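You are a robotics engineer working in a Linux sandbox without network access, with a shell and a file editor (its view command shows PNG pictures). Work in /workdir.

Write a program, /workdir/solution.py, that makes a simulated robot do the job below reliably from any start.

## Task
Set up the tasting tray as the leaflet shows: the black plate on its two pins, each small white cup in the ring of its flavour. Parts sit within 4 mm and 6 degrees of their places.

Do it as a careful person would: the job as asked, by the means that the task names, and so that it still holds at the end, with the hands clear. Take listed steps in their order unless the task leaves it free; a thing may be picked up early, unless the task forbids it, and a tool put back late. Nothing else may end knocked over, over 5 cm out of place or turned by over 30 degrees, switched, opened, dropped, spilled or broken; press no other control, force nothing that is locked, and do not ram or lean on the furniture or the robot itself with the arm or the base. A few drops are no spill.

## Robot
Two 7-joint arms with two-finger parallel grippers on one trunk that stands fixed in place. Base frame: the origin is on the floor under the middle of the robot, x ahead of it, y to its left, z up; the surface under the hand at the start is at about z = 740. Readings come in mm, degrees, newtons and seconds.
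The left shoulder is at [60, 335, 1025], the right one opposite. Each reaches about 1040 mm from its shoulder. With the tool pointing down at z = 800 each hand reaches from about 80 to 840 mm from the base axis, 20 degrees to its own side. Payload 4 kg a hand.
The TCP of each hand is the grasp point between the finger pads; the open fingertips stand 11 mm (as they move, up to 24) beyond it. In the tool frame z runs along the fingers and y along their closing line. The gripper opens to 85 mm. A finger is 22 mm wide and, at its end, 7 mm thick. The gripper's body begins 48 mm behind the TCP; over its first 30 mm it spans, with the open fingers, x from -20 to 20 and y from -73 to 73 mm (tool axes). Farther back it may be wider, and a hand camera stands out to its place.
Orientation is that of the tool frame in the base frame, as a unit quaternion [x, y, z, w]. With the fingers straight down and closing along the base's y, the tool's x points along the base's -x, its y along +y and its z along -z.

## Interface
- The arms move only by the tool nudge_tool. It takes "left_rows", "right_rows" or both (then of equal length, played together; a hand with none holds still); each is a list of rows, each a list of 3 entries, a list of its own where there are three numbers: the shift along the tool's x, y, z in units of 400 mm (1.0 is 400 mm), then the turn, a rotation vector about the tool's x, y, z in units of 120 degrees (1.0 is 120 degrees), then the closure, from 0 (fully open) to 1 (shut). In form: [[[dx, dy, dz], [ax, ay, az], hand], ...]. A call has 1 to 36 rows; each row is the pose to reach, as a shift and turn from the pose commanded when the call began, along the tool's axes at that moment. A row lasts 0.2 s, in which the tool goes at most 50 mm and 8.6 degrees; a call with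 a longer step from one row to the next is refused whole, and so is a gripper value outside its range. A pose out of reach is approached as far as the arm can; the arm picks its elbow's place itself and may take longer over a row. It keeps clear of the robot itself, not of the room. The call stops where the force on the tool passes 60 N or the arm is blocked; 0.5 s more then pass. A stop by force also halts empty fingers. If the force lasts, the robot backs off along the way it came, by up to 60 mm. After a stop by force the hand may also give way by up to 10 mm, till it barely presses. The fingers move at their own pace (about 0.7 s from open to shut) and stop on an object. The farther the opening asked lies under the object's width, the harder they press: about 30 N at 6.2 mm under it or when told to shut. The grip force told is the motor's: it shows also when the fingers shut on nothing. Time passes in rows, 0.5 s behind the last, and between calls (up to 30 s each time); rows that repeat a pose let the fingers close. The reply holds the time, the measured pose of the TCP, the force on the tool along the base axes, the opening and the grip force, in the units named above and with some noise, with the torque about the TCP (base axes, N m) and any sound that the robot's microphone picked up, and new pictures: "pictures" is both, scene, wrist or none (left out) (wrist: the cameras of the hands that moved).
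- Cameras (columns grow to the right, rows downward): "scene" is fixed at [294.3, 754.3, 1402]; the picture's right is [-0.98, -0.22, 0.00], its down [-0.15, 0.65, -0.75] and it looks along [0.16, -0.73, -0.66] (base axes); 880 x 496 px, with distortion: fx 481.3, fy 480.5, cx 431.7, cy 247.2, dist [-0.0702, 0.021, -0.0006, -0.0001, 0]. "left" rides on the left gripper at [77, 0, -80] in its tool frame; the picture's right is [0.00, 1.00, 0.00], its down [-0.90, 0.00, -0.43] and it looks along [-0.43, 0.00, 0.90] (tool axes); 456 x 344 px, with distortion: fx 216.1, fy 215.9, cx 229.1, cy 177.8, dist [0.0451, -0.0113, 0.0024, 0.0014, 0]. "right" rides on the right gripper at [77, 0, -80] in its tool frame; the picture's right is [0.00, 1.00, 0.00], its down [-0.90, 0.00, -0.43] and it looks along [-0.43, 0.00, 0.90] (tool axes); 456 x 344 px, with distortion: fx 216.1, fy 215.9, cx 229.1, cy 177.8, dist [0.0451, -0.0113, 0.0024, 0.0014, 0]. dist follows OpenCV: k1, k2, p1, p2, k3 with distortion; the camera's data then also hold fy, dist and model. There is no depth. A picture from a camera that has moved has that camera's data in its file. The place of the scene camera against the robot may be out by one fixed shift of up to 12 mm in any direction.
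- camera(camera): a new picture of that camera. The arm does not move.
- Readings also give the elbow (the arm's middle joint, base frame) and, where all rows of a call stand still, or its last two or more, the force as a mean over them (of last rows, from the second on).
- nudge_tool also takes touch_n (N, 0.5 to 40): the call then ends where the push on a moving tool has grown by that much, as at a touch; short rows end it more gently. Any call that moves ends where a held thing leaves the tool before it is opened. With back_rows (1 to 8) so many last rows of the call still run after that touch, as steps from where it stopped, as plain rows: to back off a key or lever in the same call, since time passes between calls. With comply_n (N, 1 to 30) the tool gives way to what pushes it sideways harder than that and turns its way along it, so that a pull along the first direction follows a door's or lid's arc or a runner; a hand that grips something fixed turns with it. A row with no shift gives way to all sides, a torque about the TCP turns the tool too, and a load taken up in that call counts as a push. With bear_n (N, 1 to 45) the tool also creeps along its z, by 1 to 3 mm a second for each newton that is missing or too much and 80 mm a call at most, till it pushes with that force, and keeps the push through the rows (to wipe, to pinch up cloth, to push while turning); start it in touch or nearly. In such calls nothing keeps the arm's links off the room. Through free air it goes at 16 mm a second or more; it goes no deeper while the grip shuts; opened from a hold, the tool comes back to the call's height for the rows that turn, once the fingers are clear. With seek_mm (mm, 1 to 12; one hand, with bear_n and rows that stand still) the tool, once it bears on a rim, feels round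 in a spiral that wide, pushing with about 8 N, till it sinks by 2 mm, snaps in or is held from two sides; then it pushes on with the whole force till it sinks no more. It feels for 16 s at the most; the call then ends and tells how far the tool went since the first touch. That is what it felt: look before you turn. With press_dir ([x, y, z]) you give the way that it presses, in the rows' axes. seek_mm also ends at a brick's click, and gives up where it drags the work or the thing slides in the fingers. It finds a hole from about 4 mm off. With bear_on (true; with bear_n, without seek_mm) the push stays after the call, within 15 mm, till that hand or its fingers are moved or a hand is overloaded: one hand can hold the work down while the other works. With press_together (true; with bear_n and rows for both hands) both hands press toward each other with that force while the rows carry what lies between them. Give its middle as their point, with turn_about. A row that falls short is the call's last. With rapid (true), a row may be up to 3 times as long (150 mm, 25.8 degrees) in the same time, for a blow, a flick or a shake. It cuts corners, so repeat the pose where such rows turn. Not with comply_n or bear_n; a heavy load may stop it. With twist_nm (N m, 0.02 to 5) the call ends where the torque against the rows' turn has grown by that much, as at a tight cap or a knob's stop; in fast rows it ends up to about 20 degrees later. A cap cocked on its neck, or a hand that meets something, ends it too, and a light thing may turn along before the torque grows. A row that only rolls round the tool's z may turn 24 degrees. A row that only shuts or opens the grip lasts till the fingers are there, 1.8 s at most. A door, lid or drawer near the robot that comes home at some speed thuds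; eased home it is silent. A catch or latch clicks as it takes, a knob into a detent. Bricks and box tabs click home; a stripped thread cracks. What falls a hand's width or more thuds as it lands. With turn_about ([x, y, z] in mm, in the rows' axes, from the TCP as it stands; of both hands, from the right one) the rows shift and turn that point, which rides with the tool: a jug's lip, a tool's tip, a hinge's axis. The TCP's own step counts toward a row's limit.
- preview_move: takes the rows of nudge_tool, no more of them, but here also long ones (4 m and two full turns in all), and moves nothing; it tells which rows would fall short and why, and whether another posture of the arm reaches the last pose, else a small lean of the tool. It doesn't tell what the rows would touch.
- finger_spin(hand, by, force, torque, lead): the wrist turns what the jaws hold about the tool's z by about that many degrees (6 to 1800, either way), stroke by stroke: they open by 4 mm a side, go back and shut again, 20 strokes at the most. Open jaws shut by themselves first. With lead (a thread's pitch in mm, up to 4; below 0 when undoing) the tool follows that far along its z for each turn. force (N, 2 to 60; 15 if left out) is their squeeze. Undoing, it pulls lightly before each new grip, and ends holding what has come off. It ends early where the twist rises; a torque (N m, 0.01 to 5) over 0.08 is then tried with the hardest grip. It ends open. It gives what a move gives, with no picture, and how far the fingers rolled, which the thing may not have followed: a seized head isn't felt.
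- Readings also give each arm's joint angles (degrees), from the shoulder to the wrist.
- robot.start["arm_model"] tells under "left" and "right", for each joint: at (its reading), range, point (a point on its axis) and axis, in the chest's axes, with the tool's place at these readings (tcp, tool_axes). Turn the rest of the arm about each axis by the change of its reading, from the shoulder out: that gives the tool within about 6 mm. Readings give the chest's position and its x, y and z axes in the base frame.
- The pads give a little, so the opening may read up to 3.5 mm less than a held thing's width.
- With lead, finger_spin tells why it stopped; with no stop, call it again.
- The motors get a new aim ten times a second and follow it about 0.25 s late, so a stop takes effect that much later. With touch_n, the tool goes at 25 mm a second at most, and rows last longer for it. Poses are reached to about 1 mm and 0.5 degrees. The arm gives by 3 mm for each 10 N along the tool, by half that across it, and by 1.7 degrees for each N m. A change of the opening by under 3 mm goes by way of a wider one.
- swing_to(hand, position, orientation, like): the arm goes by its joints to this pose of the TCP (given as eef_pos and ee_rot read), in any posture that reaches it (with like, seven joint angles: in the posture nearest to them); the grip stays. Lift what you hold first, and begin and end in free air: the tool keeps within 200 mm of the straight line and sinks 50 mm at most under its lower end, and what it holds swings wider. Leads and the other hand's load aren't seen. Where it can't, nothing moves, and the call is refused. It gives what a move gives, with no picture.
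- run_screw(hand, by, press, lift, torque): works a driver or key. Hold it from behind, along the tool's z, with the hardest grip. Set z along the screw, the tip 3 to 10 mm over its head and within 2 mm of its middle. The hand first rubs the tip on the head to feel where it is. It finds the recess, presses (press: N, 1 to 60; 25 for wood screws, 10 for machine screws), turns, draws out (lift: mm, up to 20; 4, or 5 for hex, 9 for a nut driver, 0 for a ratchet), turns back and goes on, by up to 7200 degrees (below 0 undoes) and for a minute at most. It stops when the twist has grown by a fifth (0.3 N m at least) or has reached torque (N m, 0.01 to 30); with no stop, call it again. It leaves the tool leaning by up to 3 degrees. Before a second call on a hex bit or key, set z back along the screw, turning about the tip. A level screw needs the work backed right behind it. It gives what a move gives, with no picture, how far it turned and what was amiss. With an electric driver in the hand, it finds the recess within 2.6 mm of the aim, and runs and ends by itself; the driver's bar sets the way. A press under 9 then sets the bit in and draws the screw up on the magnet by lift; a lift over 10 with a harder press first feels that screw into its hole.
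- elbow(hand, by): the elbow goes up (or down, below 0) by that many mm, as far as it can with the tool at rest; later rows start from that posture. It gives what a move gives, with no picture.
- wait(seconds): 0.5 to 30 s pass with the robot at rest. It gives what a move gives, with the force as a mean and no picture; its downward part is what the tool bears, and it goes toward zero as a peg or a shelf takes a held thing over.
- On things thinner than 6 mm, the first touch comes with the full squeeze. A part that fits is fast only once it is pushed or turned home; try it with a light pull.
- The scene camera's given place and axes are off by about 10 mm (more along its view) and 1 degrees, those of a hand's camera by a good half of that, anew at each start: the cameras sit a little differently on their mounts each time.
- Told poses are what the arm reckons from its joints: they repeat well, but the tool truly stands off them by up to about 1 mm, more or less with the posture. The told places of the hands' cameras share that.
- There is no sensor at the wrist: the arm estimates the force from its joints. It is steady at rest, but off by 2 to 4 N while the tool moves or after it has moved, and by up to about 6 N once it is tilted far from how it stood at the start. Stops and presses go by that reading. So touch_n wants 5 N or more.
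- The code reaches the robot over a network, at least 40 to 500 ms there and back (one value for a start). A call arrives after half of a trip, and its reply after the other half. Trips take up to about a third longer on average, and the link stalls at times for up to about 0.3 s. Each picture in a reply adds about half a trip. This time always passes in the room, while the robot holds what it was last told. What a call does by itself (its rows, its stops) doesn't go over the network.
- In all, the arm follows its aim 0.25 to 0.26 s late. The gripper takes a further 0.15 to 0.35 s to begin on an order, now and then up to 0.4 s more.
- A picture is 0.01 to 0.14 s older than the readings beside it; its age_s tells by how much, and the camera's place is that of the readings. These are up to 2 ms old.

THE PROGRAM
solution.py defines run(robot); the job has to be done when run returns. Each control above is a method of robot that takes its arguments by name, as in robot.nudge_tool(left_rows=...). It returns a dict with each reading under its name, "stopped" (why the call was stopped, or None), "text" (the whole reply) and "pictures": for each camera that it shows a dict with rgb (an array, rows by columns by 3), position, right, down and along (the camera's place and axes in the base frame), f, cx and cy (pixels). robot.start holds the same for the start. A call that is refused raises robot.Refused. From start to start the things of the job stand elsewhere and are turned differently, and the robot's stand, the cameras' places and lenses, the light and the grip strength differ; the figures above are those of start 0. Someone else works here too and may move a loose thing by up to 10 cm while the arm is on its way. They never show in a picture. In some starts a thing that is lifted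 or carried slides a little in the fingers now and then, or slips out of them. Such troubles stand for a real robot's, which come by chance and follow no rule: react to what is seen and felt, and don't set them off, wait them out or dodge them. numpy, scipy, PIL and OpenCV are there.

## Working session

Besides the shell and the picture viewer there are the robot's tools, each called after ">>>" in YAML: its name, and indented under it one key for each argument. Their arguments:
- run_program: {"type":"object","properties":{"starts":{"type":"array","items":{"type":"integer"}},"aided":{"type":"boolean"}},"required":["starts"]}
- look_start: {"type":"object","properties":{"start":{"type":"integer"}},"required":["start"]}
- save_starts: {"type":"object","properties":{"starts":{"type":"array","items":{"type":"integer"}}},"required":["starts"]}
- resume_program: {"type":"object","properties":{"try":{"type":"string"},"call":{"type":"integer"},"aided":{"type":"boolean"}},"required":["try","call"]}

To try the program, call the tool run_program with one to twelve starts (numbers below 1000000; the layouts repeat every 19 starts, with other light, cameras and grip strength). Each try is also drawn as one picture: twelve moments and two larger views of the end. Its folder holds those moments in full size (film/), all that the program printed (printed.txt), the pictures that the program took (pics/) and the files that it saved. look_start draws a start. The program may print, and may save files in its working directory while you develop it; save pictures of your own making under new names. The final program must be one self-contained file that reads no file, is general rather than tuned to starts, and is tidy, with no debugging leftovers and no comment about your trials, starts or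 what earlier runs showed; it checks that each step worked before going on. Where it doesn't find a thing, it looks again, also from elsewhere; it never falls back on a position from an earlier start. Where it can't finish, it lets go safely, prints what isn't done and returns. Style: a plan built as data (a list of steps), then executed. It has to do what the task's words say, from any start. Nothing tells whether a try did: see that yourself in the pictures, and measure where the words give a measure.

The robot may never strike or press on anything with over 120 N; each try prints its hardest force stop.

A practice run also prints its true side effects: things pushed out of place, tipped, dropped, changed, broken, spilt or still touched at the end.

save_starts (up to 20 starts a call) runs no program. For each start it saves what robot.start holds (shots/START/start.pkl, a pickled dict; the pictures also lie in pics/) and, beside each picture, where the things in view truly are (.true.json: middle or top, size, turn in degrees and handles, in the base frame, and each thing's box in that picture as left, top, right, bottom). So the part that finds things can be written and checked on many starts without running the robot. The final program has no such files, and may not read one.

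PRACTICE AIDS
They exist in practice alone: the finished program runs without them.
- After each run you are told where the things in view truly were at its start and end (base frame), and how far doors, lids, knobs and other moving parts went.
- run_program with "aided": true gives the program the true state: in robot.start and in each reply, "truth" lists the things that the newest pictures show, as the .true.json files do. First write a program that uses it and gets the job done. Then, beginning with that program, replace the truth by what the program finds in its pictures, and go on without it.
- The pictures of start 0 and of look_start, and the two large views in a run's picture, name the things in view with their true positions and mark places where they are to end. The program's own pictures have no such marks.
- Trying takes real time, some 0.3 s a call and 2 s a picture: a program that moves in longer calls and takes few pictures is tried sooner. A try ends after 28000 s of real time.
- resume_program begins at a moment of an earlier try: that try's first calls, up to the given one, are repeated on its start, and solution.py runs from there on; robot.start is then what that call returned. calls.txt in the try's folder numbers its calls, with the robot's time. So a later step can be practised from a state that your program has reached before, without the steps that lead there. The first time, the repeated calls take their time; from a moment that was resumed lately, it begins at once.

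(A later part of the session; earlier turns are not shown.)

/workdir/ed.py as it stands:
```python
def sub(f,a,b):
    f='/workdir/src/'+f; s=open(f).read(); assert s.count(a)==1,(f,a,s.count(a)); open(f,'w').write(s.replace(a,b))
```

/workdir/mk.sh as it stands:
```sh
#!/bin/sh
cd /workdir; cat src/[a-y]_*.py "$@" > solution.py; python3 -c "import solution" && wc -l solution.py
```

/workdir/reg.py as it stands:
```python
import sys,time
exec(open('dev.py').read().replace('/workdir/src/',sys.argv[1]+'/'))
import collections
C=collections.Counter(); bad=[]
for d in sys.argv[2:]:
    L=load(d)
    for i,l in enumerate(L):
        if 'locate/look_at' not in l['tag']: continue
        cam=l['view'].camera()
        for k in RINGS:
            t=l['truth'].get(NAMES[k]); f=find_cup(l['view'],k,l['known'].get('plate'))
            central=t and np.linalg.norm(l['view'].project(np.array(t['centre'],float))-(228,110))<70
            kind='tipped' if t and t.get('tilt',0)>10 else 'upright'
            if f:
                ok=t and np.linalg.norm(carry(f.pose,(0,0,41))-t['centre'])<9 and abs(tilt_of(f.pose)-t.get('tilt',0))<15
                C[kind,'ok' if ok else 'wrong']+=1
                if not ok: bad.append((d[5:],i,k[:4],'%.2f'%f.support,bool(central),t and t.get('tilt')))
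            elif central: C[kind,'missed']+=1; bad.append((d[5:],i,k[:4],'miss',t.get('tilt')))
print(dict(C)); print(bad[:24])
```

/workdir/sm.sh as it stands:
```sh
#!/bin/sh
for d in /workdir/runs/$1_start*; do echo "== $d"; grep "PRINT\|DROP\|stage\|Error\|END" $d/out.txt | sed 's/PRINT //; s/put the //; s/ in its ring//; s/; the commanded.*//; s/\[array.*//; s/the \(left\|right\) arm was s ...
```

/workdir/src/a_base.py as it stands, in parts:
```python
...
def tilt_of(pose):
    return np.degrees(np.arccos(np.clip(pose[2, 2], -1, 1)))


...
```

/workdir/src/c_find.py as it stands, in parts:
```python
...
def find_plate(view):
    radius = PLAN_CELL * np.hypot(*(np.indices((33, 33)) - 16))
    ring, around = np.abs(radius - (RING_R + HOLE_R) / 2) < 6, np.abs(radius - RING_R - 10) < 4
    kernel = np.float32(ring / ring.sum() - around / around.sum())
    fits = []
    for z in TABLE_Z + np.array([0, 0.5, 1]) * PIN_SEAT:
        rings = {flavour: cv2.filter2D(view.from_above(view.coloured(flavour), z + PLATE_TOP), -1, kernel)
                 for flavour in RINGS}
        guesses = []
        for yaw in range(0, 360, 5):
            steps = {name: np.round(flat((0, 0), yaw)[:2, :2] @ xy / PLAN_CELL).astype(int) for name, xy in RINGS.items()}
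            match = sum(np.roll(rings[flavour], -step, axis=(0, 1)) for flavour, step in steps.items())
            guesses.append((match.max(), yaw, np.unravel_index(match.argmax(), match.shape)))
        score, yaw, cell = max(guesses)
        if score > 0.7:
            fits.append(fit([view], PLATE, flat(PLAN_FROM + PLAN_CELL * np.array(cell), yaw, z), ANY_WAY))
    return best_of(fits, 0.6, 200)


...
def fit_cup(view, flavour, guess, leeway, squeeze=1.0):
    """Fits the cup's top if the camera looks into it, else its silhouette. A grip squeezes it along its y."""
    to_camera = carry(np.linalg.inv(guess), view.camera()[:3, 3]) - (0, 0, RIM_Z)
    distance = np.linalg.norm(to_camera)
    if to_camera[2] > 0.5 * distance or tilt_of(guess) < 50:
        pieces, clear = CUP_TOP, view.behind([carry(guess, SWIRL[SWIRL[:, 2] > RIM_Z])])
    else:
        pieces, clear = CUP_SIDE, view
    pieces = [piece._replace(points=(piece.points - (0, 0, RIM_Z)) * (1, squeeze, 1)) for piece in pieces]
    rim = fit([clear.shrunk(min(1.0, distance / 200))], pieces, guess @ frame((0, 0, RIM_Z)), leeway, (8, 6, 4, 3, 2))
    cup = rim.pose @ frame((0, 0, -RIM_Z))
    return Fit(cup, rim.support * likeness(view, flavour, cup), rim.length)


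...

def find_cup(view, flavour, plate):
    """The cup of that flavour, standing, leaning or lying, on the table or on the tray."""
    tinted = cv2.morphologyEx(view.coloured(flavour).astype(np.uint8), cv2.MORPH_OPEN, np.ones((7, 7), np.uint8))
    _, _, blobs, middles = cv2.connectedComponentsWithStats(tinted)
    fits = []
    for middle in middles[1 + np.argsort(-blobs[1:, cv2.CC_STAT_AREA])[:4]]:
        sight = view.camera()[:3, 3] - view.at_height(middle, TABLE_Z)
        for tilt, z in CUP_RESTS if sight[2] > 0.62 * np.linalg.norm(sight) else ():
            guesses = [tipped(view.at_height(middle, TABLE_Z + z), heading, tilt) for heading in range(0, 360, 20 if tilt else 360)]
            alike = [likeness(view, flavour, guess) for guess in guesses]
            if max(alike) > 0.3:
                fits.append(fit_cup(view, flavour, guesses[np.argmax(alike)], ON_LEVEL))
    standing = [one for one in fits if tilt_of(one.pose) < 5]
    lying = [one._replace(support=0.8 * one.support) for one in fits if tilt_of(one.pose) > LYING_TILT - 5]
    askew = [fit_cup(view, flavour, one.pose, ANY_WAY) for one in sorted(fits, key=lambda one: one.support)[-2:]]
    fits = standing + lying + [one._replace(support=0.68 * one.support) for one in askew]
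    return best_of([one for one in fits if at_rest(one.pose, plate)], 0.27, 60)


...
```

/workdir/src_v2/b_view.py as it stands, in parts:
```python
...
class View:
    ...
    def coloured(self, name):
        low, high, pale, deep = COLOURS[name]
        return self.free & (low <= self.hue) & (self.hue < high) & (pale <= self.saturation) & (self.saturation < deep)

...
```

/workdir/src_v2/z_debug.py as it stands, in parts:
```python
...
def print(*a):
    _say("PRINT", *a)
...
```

```bash
cd /workdir && python3 - <<'E'
from ed import sub
sub('c_find.py','or tilt_of(guess) < 50:','or tilt_of(guess) < 70:')
sub('c_find.py','''    tinted = cv2.morphologyEx(view.coloured(flavour).astype(np.uint8), cv2.MORPH_OPEN, np.ones((7, 7), np.uint8))
    _, _, blobs, middles = cv2.connectedComponentsWithStats(tinted)
    fits = []
    for middle in middles[1 + np.argsort(-blobs[1:, cv2.CC_STAT_AREA])[:4]]:
''','''    fits = []
    for middle in patches(view, flavour)[:4]:
''')
sub('c_find.py','''def find_cup(view''','''def patches(view, colour):
    """The middles of the patches of that colour that lie wholly in the picture, the largest first."""
    tinted = cv2.morphologyEx(view.coloured(colour).astype(np.uint8), cv2.MORPH_OPEN, np.ones((7, 7), np.uint8))
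    _, labels, sizes, middles = cv2.connectedComponentsWithStats(tinted)
    cut = {0, *labels[[0, -1]].ravel(), *labels[:, [0, -1]].ravel()}
    return [middles[label] for label in np.argsort(-sizes[:, cv2.CC_STAT_AREA]) if label not in cut]


def find_cup(view''')
E
export OMP_NUM_THREADS=1 OPENBLAS_NUM_THREADS=1; (python3 reg.py src runs/047_start19[035] > r1.txt 2>&1 &); timeout 550 python3 reg.py src runs/047_start20[0357] $(ls -d runs/04[56]_start*); cat r1.txt
```

```text
{('upright', 'ok'): 158, ('tipped', 'ok'): 18, ('upright', 'wrong'): 2}
[('047_start205', 52, 'stra', '0.47', False, 0), ('047_start205', 54, 'mang', '0.48', False, 0)]
{('upright', 'ok'): 89, ('tipped', 'ok'): 10, ('tipped', 'missed'): 3}
[('047_start193', 98, 'stra', 'miss', 60), ('047_start193', 107, 'stra', 'miss', 60), ('047_start193', 108, 'stra', 'miss', 60)]
```

```bash
cd /workdir && cat exp/res.py exp/c1.py exp/c3.py; sed -n 128,138p runs/047_start193/out.txt | grep pic; python3 - <<'E'
import re
t=[l for l in open('/workdir/runs/047_start193/out.txt') if l.startswith(' pic 42')][0]; T=float(t.split('T')[-1])
print(*[l.strip() for l in open('/workdir/runs/047_start193/calls.txt') if len(l.split())>2 and l.split()[0].isdigit() and T-12<float(l.split()[1])<T+2],sep='\n')
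E
./mk.sh src/z_debug.py exp/res.py
```

```text
PLAN[2]=Step("calibrate the left camera", Job.calibrate, ("left", TABLE_Z+PIN_SEAT))
del PLAN[6:-1]
del PLAN[8:-1]
 pic 41 give/check_hold l T300
 pic 42 locate/look_at r T314
 pic 43 locate/survey r T320
134 303.6 s nudge_tool
135 304.8 s wait
136 306.0 s wait
137 307.4 s nudge_tool
138 311.5 s nudge_tool
139 314.5 s nudge_tool
140 314.7 s camera
1229 solution.py
```

```bash
cd /workdir && ./mk.sh src/z_debug.py exp/res.py && ls runs | tail -3
```

```text
1229 solution.py
055_start9
056_start107
056_start198
```

>>> resume_program:
  try: "047_start193"
  call: 139
  aided: true

```text
start 193: the program ran to its end; ended at 590 s after 113 calls; force stops 0; side effects: none; picture: runs/057_start193/film.png
truly, at the start (base frame, mm): wooden tasting board middle [430.0, 11.0, 767.0], turned 84.0 degrees; black ring plate middle [536.0, 292.0, 761.0], turned 56.0 degrees; small white chocolate cup middle [752.0, -217.0, 779.0], turned 172.0 degrees; small white strawberry cup middle [318.0, -156.0, 780.0], turned -149.0 degrees; small white green tea cup middle [510.0, -301.0, 781.0], turned -109.0 degrees; small white mango cup middle [658.0, -55.0, 782.0], turned 135.0 degrees; leaflet middle [823.0, 128.0, 873.0], turned -89.0 degrees
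truly, at the end (base frame, mm): wooden tasting board middle [430.0, 11.0, 767.0], turned 84.0 degrees; black ring plate middle [430.0, 10.0, 801.0], turned 84.0 degrees; small white chocolate cup middle [373.0, -34.0, 795.0], turned -71.0 degrees; small white strawberry cup middle [385.0, 67.0, 796.0], turned 74.0 degrees; small white green tea cup middle [475.0, -45.0, 797.0], turned -128.0 degrees; small white mango cup middle [484.0, 56.0, 798.0], turned 109.0 degrees
```

```bash
cd /workdir && d=$(ls -d runs/* | tail -1); ./sm.sh $(basename $d | cut -c1-3); grep "TRIP\|dip\|pinch" $d/out.txt | cut -c1-150
```

```text
== /workdir/runs/057_start193
      1 The tray is set.
      1 END cpu 87 
   dip 1 53.2/6.3 
   pinch ask 49.7 is 53.2 f7.5
TRIP strawberry ('left', 20) 62.0 final cost 31.1+6.6 [417.1  74.  825.3] y177 t136.6 -> [384.   63.5 813.4] y84 t160.0
   dip 1 52.8/8.4 
   pinch ask 49.7 is 52.8 f7.8
TRIP green tea ('right', 0) 76.0 final cost 0.6+2.2 [ 509.2 -300.9  786.5] y178 t180.0 -> [473.4 -43.5 811. ] y159 t180.0
   dip 1 52.8/7.9 
   pinch ask 49.7 is 52.8 f6.9
TRIP mango ('right', 10) 76.0 final cost 1.1+4.7 [658.  -54.4 786.6] y-157 t170.0 -> [485.1  55.8 812.6] y174 t170.0
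```

```bash
cd /workdir && ls && cat mk.sh && wc -l src/*.py && cat sm.sh
```

```text
clean_v2.py
cstat.py
dev.py
dstat.py
ed.py
exp
gap.py
geo.py
hard.pkl
lib0.py
lib1.py
mk.sh
mont.py
o.png
out.txt
pics
r1.txt
reg.py
rimw.py
runs
shots
sm.sh
solution.py
src
src_v1
src_v2
start0
t.py
t2.py
t3.py
t4.py
t5.py
tbl.py
#!/bin/sh
cd /workdir; cat src/[a-y]_*.py "$@" > solution.py; python3 -c "import solution" && wc -l solution.py
  148 src/a_base.py
  217 src/b_view.py
  149 src/c_find.py
  187 src/d_choose.py
  109 src/e_arm.py
  344 src/f_job.py
   73 src/z_debug.py
 1227 total
#!/bin/sh
for d in /workdir/runs/$1_start*; do echo "== $d"; grep "PRINT\|DROP\|stage\|Error\|END" $d/out.txt | sed 's/PRINT //; s/put the //; s/ in its ring//; s/; the commanded.*//; s/\[array.*//; s/the \(left\|right\) arm was stopped: //' | grep -v "on purpose" | sed "s, t1[0-9.]*,,g; s,  *, ,g" | cut -c1-130 | uniq -c; done
```

```bash
cd /workdir && cat src/e_arm.py src/f_job.py
```

```text
# ---------------------------------------------------------------- the arms

class Arm:
    """One arm with its gripper and its camera."""

    def __init__(self, robot, hand):
        self.robot, self.hand = robot, hand
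        self.reply = robot.start
        self.asked = self.ajar = FULL_OPEN
        self.lens = Lens()
        self.rest_pose = tool_pose(REST[hand], 180, 12)

    def read(self, name):
        return np.array(self.reply[f"{self.hand}_{name}"], float)

    @property
    def tool(self):
        return frame(self.read("eef_pos"), Rotation.from_quat(self.read("ee_rot")).as_rotvec(degrees=True))

    @property
    def holds(self):
        return self.read("grasp_force") > 1 and self.read("opening") > KNOB_R

    def picture(self):
        shot = self.robot.camera(camera=self.hand)["pictures"][self.hand]
        return View(shot, self.lens, self.tool, float(self.read("opening")))

    def wait(self, seconds):
        self.reply = self.robot.wait(seconds=seconds)

    def play(self, poses, last_opening=None, **options):
        """Goes through the poses, one row each; returns why the arm was stopped, if it was."""
        openings = [self.asked] * len(poses)
        if last_opening is not None:
            self.asked = openings[-1] = last_opening
        rows = [[(step[:3, 3] / 400).tolist(), (turn_of(step) / 120).tolist(), 1 - opening / FULL_OPEN]
                for step, opening in zip(np.linalg.inv(self.tool) @ poses, openings)]
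        self.reply = self.robot.nudge_tool(**{f"{self.hand}_rows": rows}, **options)
        return self.reply["stopped"]

    def way(self, start, goal, pace):
        """A straight way in steps of that length; the hand turns the way round that its wrist allows."""
        twist = -SIDE[self.hand] * self.read("joint angles")[6]
        swing = posture(self.hand, goal)[2] - twist + wrap(easy_yaw(self.hand, goal[:, 3]) - easy_yaw(self.hand, start[:, 3]))
        swing += wrap(yaw_of(goal) - yaw_of(start) - swing)
        rest = turn_of(np.linalg.inv(nudged(start, np.r_[0, 0, 0, 0, 0, swing])) @ goal)
        shift = goal[:3, 3] - start[:3, 3]
        count = int(max(np.linalg.norm(shift) / pace, (abs(swing) + np.linalg.norm(rest)) / min(7, pace / 4))) + 1
        return [nudged(start, share * np.r_[shift, 0, 0, swing]) @ frame(rotation=share * rest)
                for share in np.arange(1, count + 1) / count]

    def move(self, goal, pace=40, within=3.0):
        """Moves straight through free air, and makes sure that the tool has arrived."""
        for _ in range(5):
            if miss(self.tool, goal) < within:
                return
            way = [within_reach(self.hand, pose) for pose in self.way(self.tool, goal, pace)[:-1]]
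            stopped = self.play((way + [goal, goal])[:22])
            if stopped:
                raise Trouble(f"the {self.hand} arm was stopped: {stopped}")
        if miss(self.tool, goal) > 3 * within + 2:
            raise Trouble(f"the {self.hand} arm does not reach its aim")

    def travel(self, goal, load=HAND, above=TRAVEL_Z, pace=40):
        """Goes up, across with the hand and its load above that height, and down."""
        start = self.tool
        z = max(pose[2, 3] + above - lowest(pose, load) for pose in [start] + self.way(start, goal, pace))
        for pose in (start, goal):
            self.move(raised(pose, max(0, z - pose[2, 3])), pace, within=6)
        self.move(goal, pace)

    def rise(self):
        """Lifts the empty hand clear; there the fingers have room to open."""
        self.move(raised(self.tool, max(0, TRAVEL_Z - lowest(self.tool))), 15, within=6)
        self.ajar = AJAR
        self.grip(AJAR)

    def lower(self, goal):
        """Goes down gently to the goal or a touch, and returns by how much it is still too high.

        The force reading drifts, so a touch well above the goal counts only if it comes again at once.
        """
        left = self.tool[2, 3] - goal[2, 3]
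        while True:
            stopped = self.play(self.way(self.tool, goal, 4) + [goal], touch_n=7)
            before, left = left, self.tool[2, 3] - goal[2, 3]
            if not stopped or "force" not in stopped or left < 3 or before - left < 3:
                return left

    def grip(self, opening):
        if opening != self.asked:
            self.play([self.tool], opening)

    def pinch(self, opening):
        """Closes on a soft thing without crushing it.

        While a call's rows last, the gripper presses on as the wall gives way. So the fingers start to
        close during a small dip that the faintest touch ends, and settle while the arm waits.
        """
        low, high = raised(self.tool, -3), raised(self.tool, 4) @ frame(rotation=(0, 0, 3))
        self.play([low, low, high, high])
        self.play([raised(low, 2)], opening, touch_n=0.5, twist_nm=0.02)
        self.wait(2)

    def swing_to_rest(self):
        self.reply = self.robot.swing_to(hand=self.hand, position=list(REST[self.hand]), like=[0, 20, 0, 85, 0, 65, 0],
                                         orientation=Rotation.from_matrix(self.rest_pose[:3, :3]).as_quat().tolist())


# ---------------------------------------------------------------- the job

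# Where the hands go to look over the table (hand, x, y, lean); the far ones only if a part is missing.
OVERVIEWS = [("right", 460, -170, 12), ("right", 640, -170, 12), ("left", 460, 350, 12), ("left", 640, 350, 12)]
FAR_OVERVIEWS = [("left", 520, 600, 12), ("left", 760, 480, 25), ("left", 740, 140, 25), ("left", 440, 80, 12),
                 ("right", 740, -60, 25), ("right", 740, -380, 25), ("right", 460, -430, 12)]
OVERVIEW_Z = 1080

# Openings asked of the gripper: firm enough to carry a cup and too light to dent it.
CUP_GRIP = {"chocolate": 51.5, "strawberry": 49.7, "green tea": 49.7, "mango": 49.7}
LEAST_SQUEEZE = 2.0
# A step is given up after so many rounds, or when the same trouble has come so many times.
ROUNDS, REPEATS = 20, 7


class Job:
    """What is known of the parts, and the steps. A step returns True once it sees its work done."""

    def __init__(self, robot):
        self.robot = robot
        self.arms = {hand: Arm(robot, hand) for hand in SIDE}
        self.arm = self.arms["right"]
        self.known = {}
        self.sure = set()
        self.tried = Counter()
        self.cup_grip = dict(CUP_GRIP)
        self.taken_from = None
        self.troubled = False

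    def carry_out(self, step):
        """Repeats the step until it sees its work done; returns whether it did."""
        troubles = []
        for _ in range(ROUNDS):
            try:
                if self.troubled:
                    self.let_go()
                    if len(troubles) % 3 == 0:
                        self.start_afresh()
                if step.action(self, *step.arguments):
                    return True
            except (Trouble, self.robot.Refused) as trouble:
                print(f"{step.title}: {trouble}")
                self.troubled = True
                troubles.append(str(trouble))
                if troubles.count(str(trouble)) == REPEATS:
                    break
        return False

    def use(self, hand):
        """One arm works at a time; the other one waits aside."""
        if hand != self.arm.hand:
            self.arm.travel(self.arm.rest_pose)
            self.arm = self.arms[hand]
        return self.arm

    # ---- looking

    def look_at(self, pose, hand, twist=0):
        self.use(hand).travel(vantage(hand, pose[:3, 3], twist))
        return self.arm.picture()

    def past_cups(self, view):
        return view.behind([carry(self.known[name], 1.08 * BODIES[name]) for name in RINGS if name in self.known])

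    def note(self, view, names):
        """Notes where the view shows these parts; returns the names of those that it does."""
        seen = set()
        for name in names:
            if name == "board":
                found = find_board(view)
            elif name == "plate":
                bare = self.past_cups(view)
                found = name in self.sure and follow(bare, name, self.known[name]) or find_plate(bare)
            else:
                found = find_cup(view, name, self.known.get("plate"))
            if found:
                seen.add(name)
                if name not in self.sure or apart(found.pose, self.known[name]) > 10:
                    self.known[name] = found.pose
                    self.sure.discard(name)
        return seen

    def survey(self, *wanted):
        """Looks over the table, and from further places as long as a wanted part is missing."""
        views, missing = [], set(wanted)
        for hand, x, y, lean in sorted(OVERVIEWS, key=lambda place: place[0] != self.arm.hand) + FAR_OVERVIEWS:
            if missing or len(views) < len(OVERVIEWS):
                self.use(hand).travel(tool_pose((x, y, OVERVIEW_Z), 180, lean))
                views.append(self.arm.picture())
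                missing -= self.note(views[-1], [*RINGS, *(missing - set(RINGS))])
        if missing:
            raise Trouble(f"not found: {', '.join(sorted(missing))}")
        return views

    def locate(self, name):
        """The pose of the part, from a close look; it is searched for if it is not where it was last seen."""
        for searched in (False, True, True):
            if name in self.sure:
                break
            if searched or name not in self.known:
                self.survey(name)
            for _ in range(3):
                last = self.known[name]
                hand = min(SIDE, key=lambda hand: apart(last, frame(SHOULDER[hand])) - 150 * (hand == self.arm.hand)
                           + 1000 * (not self.arms[hand].lens.calibrated))
                if name not in self.note(self.look_at(last, hand), ["plate", *RINGS]):
                    break
                if apart(last, self.known[name]) < 60:
                    self.sure.add(name)
                    break
        if name not in self.sure:
            raise Trouble(f"the {name} cannot be made out from close by")
        return self.known[name]

    def measure_board(self):
        """The pose of the board, with x toward its thick pin."""
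        if "board" not in self.sure:
            if "board" not in self.known:
                self.survey("board")
            last = self.known.pop("board")
            views = [self.look_at(last, "left", twist) for twist in (-45, 0, 45)]
            self.note(views[-1], ["board"])
            found = fit(views, BOARD, self.known.get("board", last), ON_LEVEL)
            if found.support < 0.75 or apart(found.pose, last) > 40:
                raise Trouble("the board is not where it was")
            self.known["board"] = facing_thick_pin(views, found.pose)
            self.sure.add("board")
        return self.known["board"]

    # ---- handling

    def close_on(self, name):
        arm = self.arm
        if name in RINGS:
            arm.pinch(self.cup_grip[name])
            self.cup_grip[name] = min(self.cup_grip[name], arm.read("opening") - LEAST_SQUEEZE)
        else:
            arm.grip(0)
        if not arm.holds or abs(arm.read("opening") - self.cup_grip.get(name, 2 * KNOB_R)) > 6:
            raise Trouble("the fingers missed it")

    def take(self, name, grasp):
        """Grips the part; returns its pose in the tool's frame."""
        arm, tool = self.arm, grasp.tool
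        held = np.linalg.inv(tool) @ grasp.part
        self.sure.discard(name)
        arm.asked = arm.ajar = grasp.opening
        arm.travel(raised(tool, HOVER))
        for height, leeway in ((HOVER, 10), (0, 4)):
            view = arm.picture()
            found = follow(view, name, tool @ held)
            if not found or apart(found.pose, tool @ held) > leeway:
                raise Trouble("it has moved")
            tool = found.pose @ np.linalg.inv(held)
            arm.move(raised(tool, height), 10, within=1.0)
            if height and arm.lower(tool) > 3:
                raise Trouble("the hand met something on its way down")
        self.close_on(name)
        self.taken_from = arm.tool
        return np.linalg.inv(arm.tool) @ found.pose

    def check_hold(self, name, held):
        """A new picture, and the pose in the tool's frame that the part has in it."""
        view, tool = self.arm.picture(), self.arm.tool
        found = find_held(view, name, tool @ held, tool, self.arm.read("opening"))
        if not found or not self.arm.holds:
            raise Trouble("it is no longer safely in the fingers")
        self.known[name] = found.pose
        return view, np.linalg.inv(tool) @ found.pose

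    def check_seat(self, name, view, seat):
        """The part's place, as the view past the held part shows it."""
        base = "plate" if name in RINGS else "board"
        if name in RINGS:
            found = follow(self.past_cups(view), base, self.known[base])
        else:
            holes = [carry(self.known[name], circle(HOLE_R - 3, PLATE_TOP / 2, 24, middle)) for middle in RINGS.values()]
            view = self.past_cups(view).behind([carry(self.known[name], 1.02 * BODIES[name])], holes)
            found = best_of([fit([view], BOARD, self.known[base], (0.5, 0.5, 0.01, 0.01, 0.01, 0.1), (5, 3, 2))], 0.6, 60)
        if not found:
            self.sure.discard(base)
            raise Trouble(f"the {base} is not where it was")
        return found.pose @ np.linalg.inv(self.known[base]) @ seat

    def give(self, name, held, trip):
        """Carries the part to the trip's end and sets it down there."""
        arm, seat = self.arm, trip.give.part
        floor, above = floor_around(self.known, name, seat), carrying_height(self.known, name, trip)

        def high(tool):
            return raised(tool, max(0, above - lowest(tool @ held, BODIES[name])))

        arm.move(out_from_under(self.known, name) @ arm.tool, 5)
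        arm.move(high(arm.tool), 15)
        _, held = self.check_hold(name, held)
        over = high(seat @ np.linalg.inv(held))
        arm.travel(short_of(over, name) if trip.final else over, np.vstack([HAND, carry(held, BODIES[name])]), above, 25)
        view, held = self.check_hold(name, held)
        if trip.final:
            seat = self.check_seat(name, view, seat)
        arm.move(high(seat @ np.linalg.inv(held)), 15)
        entry = (38 if name in RINGS else 22) if trip.final else 12
        for _ in range(3):
            before = held
            arm.move(raised(seat @ np.linalg.inv(held), entry), 10, within=0.7)
            _, held = self.check_hold(name, held)
            if miss(held, before) < 1:
                break
        if arm.lower(clear_of(floor - 1, raised(seat @ np.linalg.inv(held), -1))) > 6:
            raise Trouble("it does not go down into its place")
        self.known[name] = seat
        self.release()

    def release(self):
        self.arm.grip(self.arm.ajar)
        self.taken_from = None
        self.arm.rise()

    def let_go(self):
        """Puts what the hand still holds back where it was taken from, and lifts the hand clear."""
        arm = self.arm
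        arm.wait(0.5)
        if self.taken_from is not None and arm.holds:
            arm.travel(raised(self.taken_from, 110), above=TRAVEL_Z + 50, pace=25)
            arm.lower(self.taken_from)
        self.release()
        self.troubled = False

    def start_afresh(self):
        """Brings the arm back to its first posture, and trusts no earlier look."""
        self.withdraw()
        self.arm.swing_to_rest()
        self.sure.clear()

    def make_room(self, name):
        """Pushes a tipped cup that no hand can take into the open, or else moves its nearest neighbour aside."""
        push = best_push(self.known, name)
        if not push:
            near = [(apart(pose, self.known[name]), other) for other, pose in self.known.items()
                    if other in RINGS and pose[2, 3] < TABLE_Z + 5 and apart(pose, self.known[name]) < 140]
            if not near:
                raise Trouble("no finger can get at it where it is")
            self.locate(min(near)[1])
            return self.bring_toward(min(near)[1], None)
        arm = self.use(push.hand)
        self.sure.discard(name)
        arm.asked = arm.ajar = NEARLY_SHUT
        arm.travel(raised(push.start, HOVER))
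        if arm.lower(push.start) < 3:
            arm.play(arm.way(arm.tool, push.end, 4), touch_n=10)
        arm.rise()

    def bring_toward(self, name, place):
        """Brings the part to its place if one trip can, else to a free spot from which that is easier."""
        pose = self.known[name]
        takes = grasps(self.known, name, pose, TIPPED_LEANS if tilt_of(pose) > 30 else LEANS)
        takes = {hold: grasp._replace(cost=grasp.cost + self.tried[name, hold] ** 2 / 2)
                 for hold, grasp in takes.items() if self.arms[hold[0]].lens.calibrated}
        if not takes and name in RINGS and tilt_of(pose) > 30:
            return self.make_room(name)
        gives = {} if place is None else grasps(self.known, name, place, LEANS)
        trip = best_trip(takes, gives, True)
        if not trip:
            spots = free_spots(self.survey(), 60 if name in RINGS else 150, pose[:2, 3])
            trip = trip_by_way(self.known, name, takes, gives, spots[:40 if name in RINGS else 10])
        self.tried[name, trip.hold] += 1
        self.use(trip.hold[0])
        self.give(name, self.take(name, trip.take), trip)

    # ---- steps

    def clear_view(self):
        for arm in self.arms.values():
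            arm.swing_to_rest()
        return all(miss(arm.tool, arm.rest_pose) < 20 for arm in self.arms.values())

    def find_parts(self):
        return bool(self.survey("board", "plate"))

    def calibrate(self, hand, z):
        """Learns how the hand's camera sits from three views of the plate, which lies level at that height."""
        if "plate" not in self.known:
            self.survey("plate")
        last = self.known.pop("plate")
        self.sure.discard("plate")
        views = [self.look_at(last, hand, twist) for twist in (-90, 0, 90)]
        for view in views:
            self.note(view, ["plate"])
        if "plate" in self.known:
            guess = flat(self.known["plate"][:2, 3], yaw_of(self.known["plate"]), z)
            self.known["plate"] = fit(views, PLATE, guess, ON_LEVEL, (18, 14, 10, 7, 4, 2.5, 2), with_mount=True).pose
        if self.arm.lens.calibrated:
            self.sure.add("plate")
        return self.arm.lens.calibrated

    def seat_plate(self):
        plate = self.locate("plate")
        if abs(plate[2, 3] - TABLE_Z - PIN_SEAT) < 3 and tilt_of(plate) < 2.5:
            self.known["plate"] = flat(plate[:2, 3], yaw_of(plate), TABLE_Z + PIN_SEAT)
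            return True
        hides_board = "board" not in self.sure and plate[2, 3] > TABLE_Z + 6
        self.bring_toward("plate", None if hides_board else raised(self.measure_board(), PIN_SEAT))
        return False

    def seat_cup(self, flavour):
        cup = self.locate(flavour)
        plate = self.locate("plate")
        self.known["plate"] = flat(plate[:2, 3], yaw_of(plate), TABLE_Z + PIN_SEAT)
        self.known["board"] = flat(plate[:2, 3], yaw_of(plate))
        ring = ring_of(self.known["plate"], flavour)
        if sits_in(cup, ring):
            return True
        self.bring_toward(flavour, ring)
        return False

    def check_tray(self):
        self.sure.clear()
        return all(self.seat_cup(flavour) for flavour in RINGS)

    def withdraw(self):
        self.arm.travel(self.arm.rest_pose)
        return True


Step = namedtuple("Step", "title action arguments", defaults=[()])

PLAN = [
    Step("move both arms aside", Job.clear_view),
    Step("find the board and the plate", Job.find_parts),
    Step("calibrate the left camera", Job.calibrate, ("left", TABLE_Z)),
    Step("put the plate on its pins", Job.seat_plate),
    Step("calibrate the right camera", Job.calibrate, ("right", TABLE_Z + PIN_SEAT)),
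    *(Step(f"put the {flavour} cup in its ring", Job.seat_cup, (flavour,)) for flavour in RINGS),
    Step("check the tray", Job.check_tray),
    Step("take the hands away", Job.withdraw),
]


def run(robot):
    job = Job(robot)
    undone = list(itertools.dropwhile(job.carry_out, PLAN))
    if undone and job.carry_out(undone[-1]):
        undone.pop()
    print("Not done: " + "; ".join(step.title for step in undone) if undone else "The tray is set.")
```

```bash
cd /workdir && ./mk.sh src/z_debug.py
```

```text
1227 solution.py
```

>>> run_program:
  starts: [198,1,9]

```text
start 198: the program ran to its end; ended at 345 s after 163 calls; force stops 0; side effects: none; picture: runs/058_start198/film.png
truly, at the start (base frame, mm): wooden tasting board middle [581.0, 225.0, 767.0], turned 108.0 degrees; black ring plate middle [569.0, 506.0, 761.0], turned 129.0 degrees; small white chocolate cup middle [448.0, 40.0, 779.0], turned 135.0 degrees; small white strawberry cup middle [395.0, 261.0, 780.0], turned -124.0 degrees; small white green tea cup middle [595.0, -16.0, 781.0], turned 107.0 degrees; small white mango cup middle [425.0, -80.0, 782.0], turned 69.0 degrees; leaflet middle [855.0, 235.0, 873.0], turned -93.0 degrees
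truly, at the end (base frame, mm): wooden tasting board middle [581.0, 225.0, 767.0], turned 108.0 degrees; black ring plate middle [580.0, 225.0, 801.0], turned 108.0 degrees; small white chocolate cup middle [548.0, 162.0, 795.0], turned -140.0 degrees; small white strawberry cup middle [517.0, 258.0, 796.0], turned -105.0 degrees; small white green tea cup middle [644.0, 193.0, 797.0], turned 139.0 degrees; small white mango cup middle [612.0, 287.0, 798.0], turned 131.0 degrees; black draw lever middle [554.0, -710.0, 812.0], turned -90.0 degrees; steel draw valve middle [490.0, -710.0, 770.0], turned -90.0 degrees; cream draw lever middle [554.0, -770.0, 812.0], turned -90.0 degrees; steel draw valve middle [490.0, -770.0, 770.0], turned -90.0 degrees; green drying board middle [490.0, -770.0, 750.0], turned -90.0 degrees; brown draw lever middle [554.0, -830.0, 812.0], turned -90.0 degrees

start 1: the program ran to its end; ended at 425 s after 183 calls; force stops 0; side effects: none; picture: runs/058_start1/film.png
truly, at the start (base frame, mm): wooden tasting board middle [684.0, 129.0, 767.0], turned -115.0 degrees; black ring plate middle [610.0, 473.0, 761.0], turned -8.0 degrees; small white chocolate cup middle [481.0, 116.0, 779.0], turned -93.0 degrees; small white strawberry cup middle [724.0, -246.0, 780.0], turned -29.0 degrees; small white green tea cup middle [623.0, -296.0, 781.0], turned -169.0 degrees; small white mango cup middle [788.0, -119.0, 782.0], turned -151.0 degrees
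truly, at the end (base frame, mm): wooden tasting board middle [684.0, 129.0, 767.0], turned -115.0 degrees; black ring plate middle [684.0, 129.0, 801.0], turned -115.0 degrees; small white chocolate cup middle [751.0, 154.0, 795.0], turned -78.0 degrees; small white strawberry cup middle [708.0, 64.0, 796.0], turned 17.0 degrees; small white green tea cup middle [661.0, 195.0, 797.0], turned -144.0 degrees; small white mango cup middle [618.0, 106.0, 798.0], turned -98.0 degrees

start 9: the program ran to its end; ended at 385 s after 158 calls; force stops 0; side effects: none; picture: runs/058_start9/film.png
truly, at the start (base frame, mm): wooden tasting board middle [461.0, 255.0, 767.0], turned 4.0 degrees; black ring plate middle [533.0, 529.0, 761.0], turned -46.0 degrees; small white chocolate cup middle [781.0, -76.0, 779.0], turned 175.0 degrees; small white strawberry cup middle [425.0, 1.0, 780.0], turned -69.0 degrees; small white green tea cup middle [736.0, 179.0, 781.0], turned -168.0 degrees; small white mango cup middle [566.0, 71.0, 782.0], turned 50.0 degrees
truly, at the end (base frame, mm): wooden tasting board middle [461.0, 255.0, 767.0], turned 4.0 degrees; black ring plate middle [461.0, 255.0, 801.0], turned 4.0 degrees; small white chocolate cup middle [408.0, 302.0, 795.0], turned -94.0 degrees; small white strawberry cup middle [509.0, 309.0, 796.0], turned -108.0 degrees; small white green tea cup middle [415.0, 202.0, 797.0], turned 105.0 degrees; small white mango cup middle [513.0, 210.0, 798.0], turned 97.0 degrees; black draw lever middle [604.0, -660.0, 812.0], turned -90.0 degrees; steel draw valve middle [540.0, -660.0, 770.0], turned -90.0 degrees; cream draw lever middle [604.0, -720.0, 812.0], turned -90.0 degrees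; steel draw valve middle [540.0, -720.0, 770.0], turned -90.0 degrees; green drying board middle [540.0, -720.0, 750.0], turned -90.0 degrees; brown draw lever middle [604.0, -780.0, 812.0], turned -90.0 degrees; steel draw valve middle [540.0, -780.0, 770.0], turned -90.0 degrees
```

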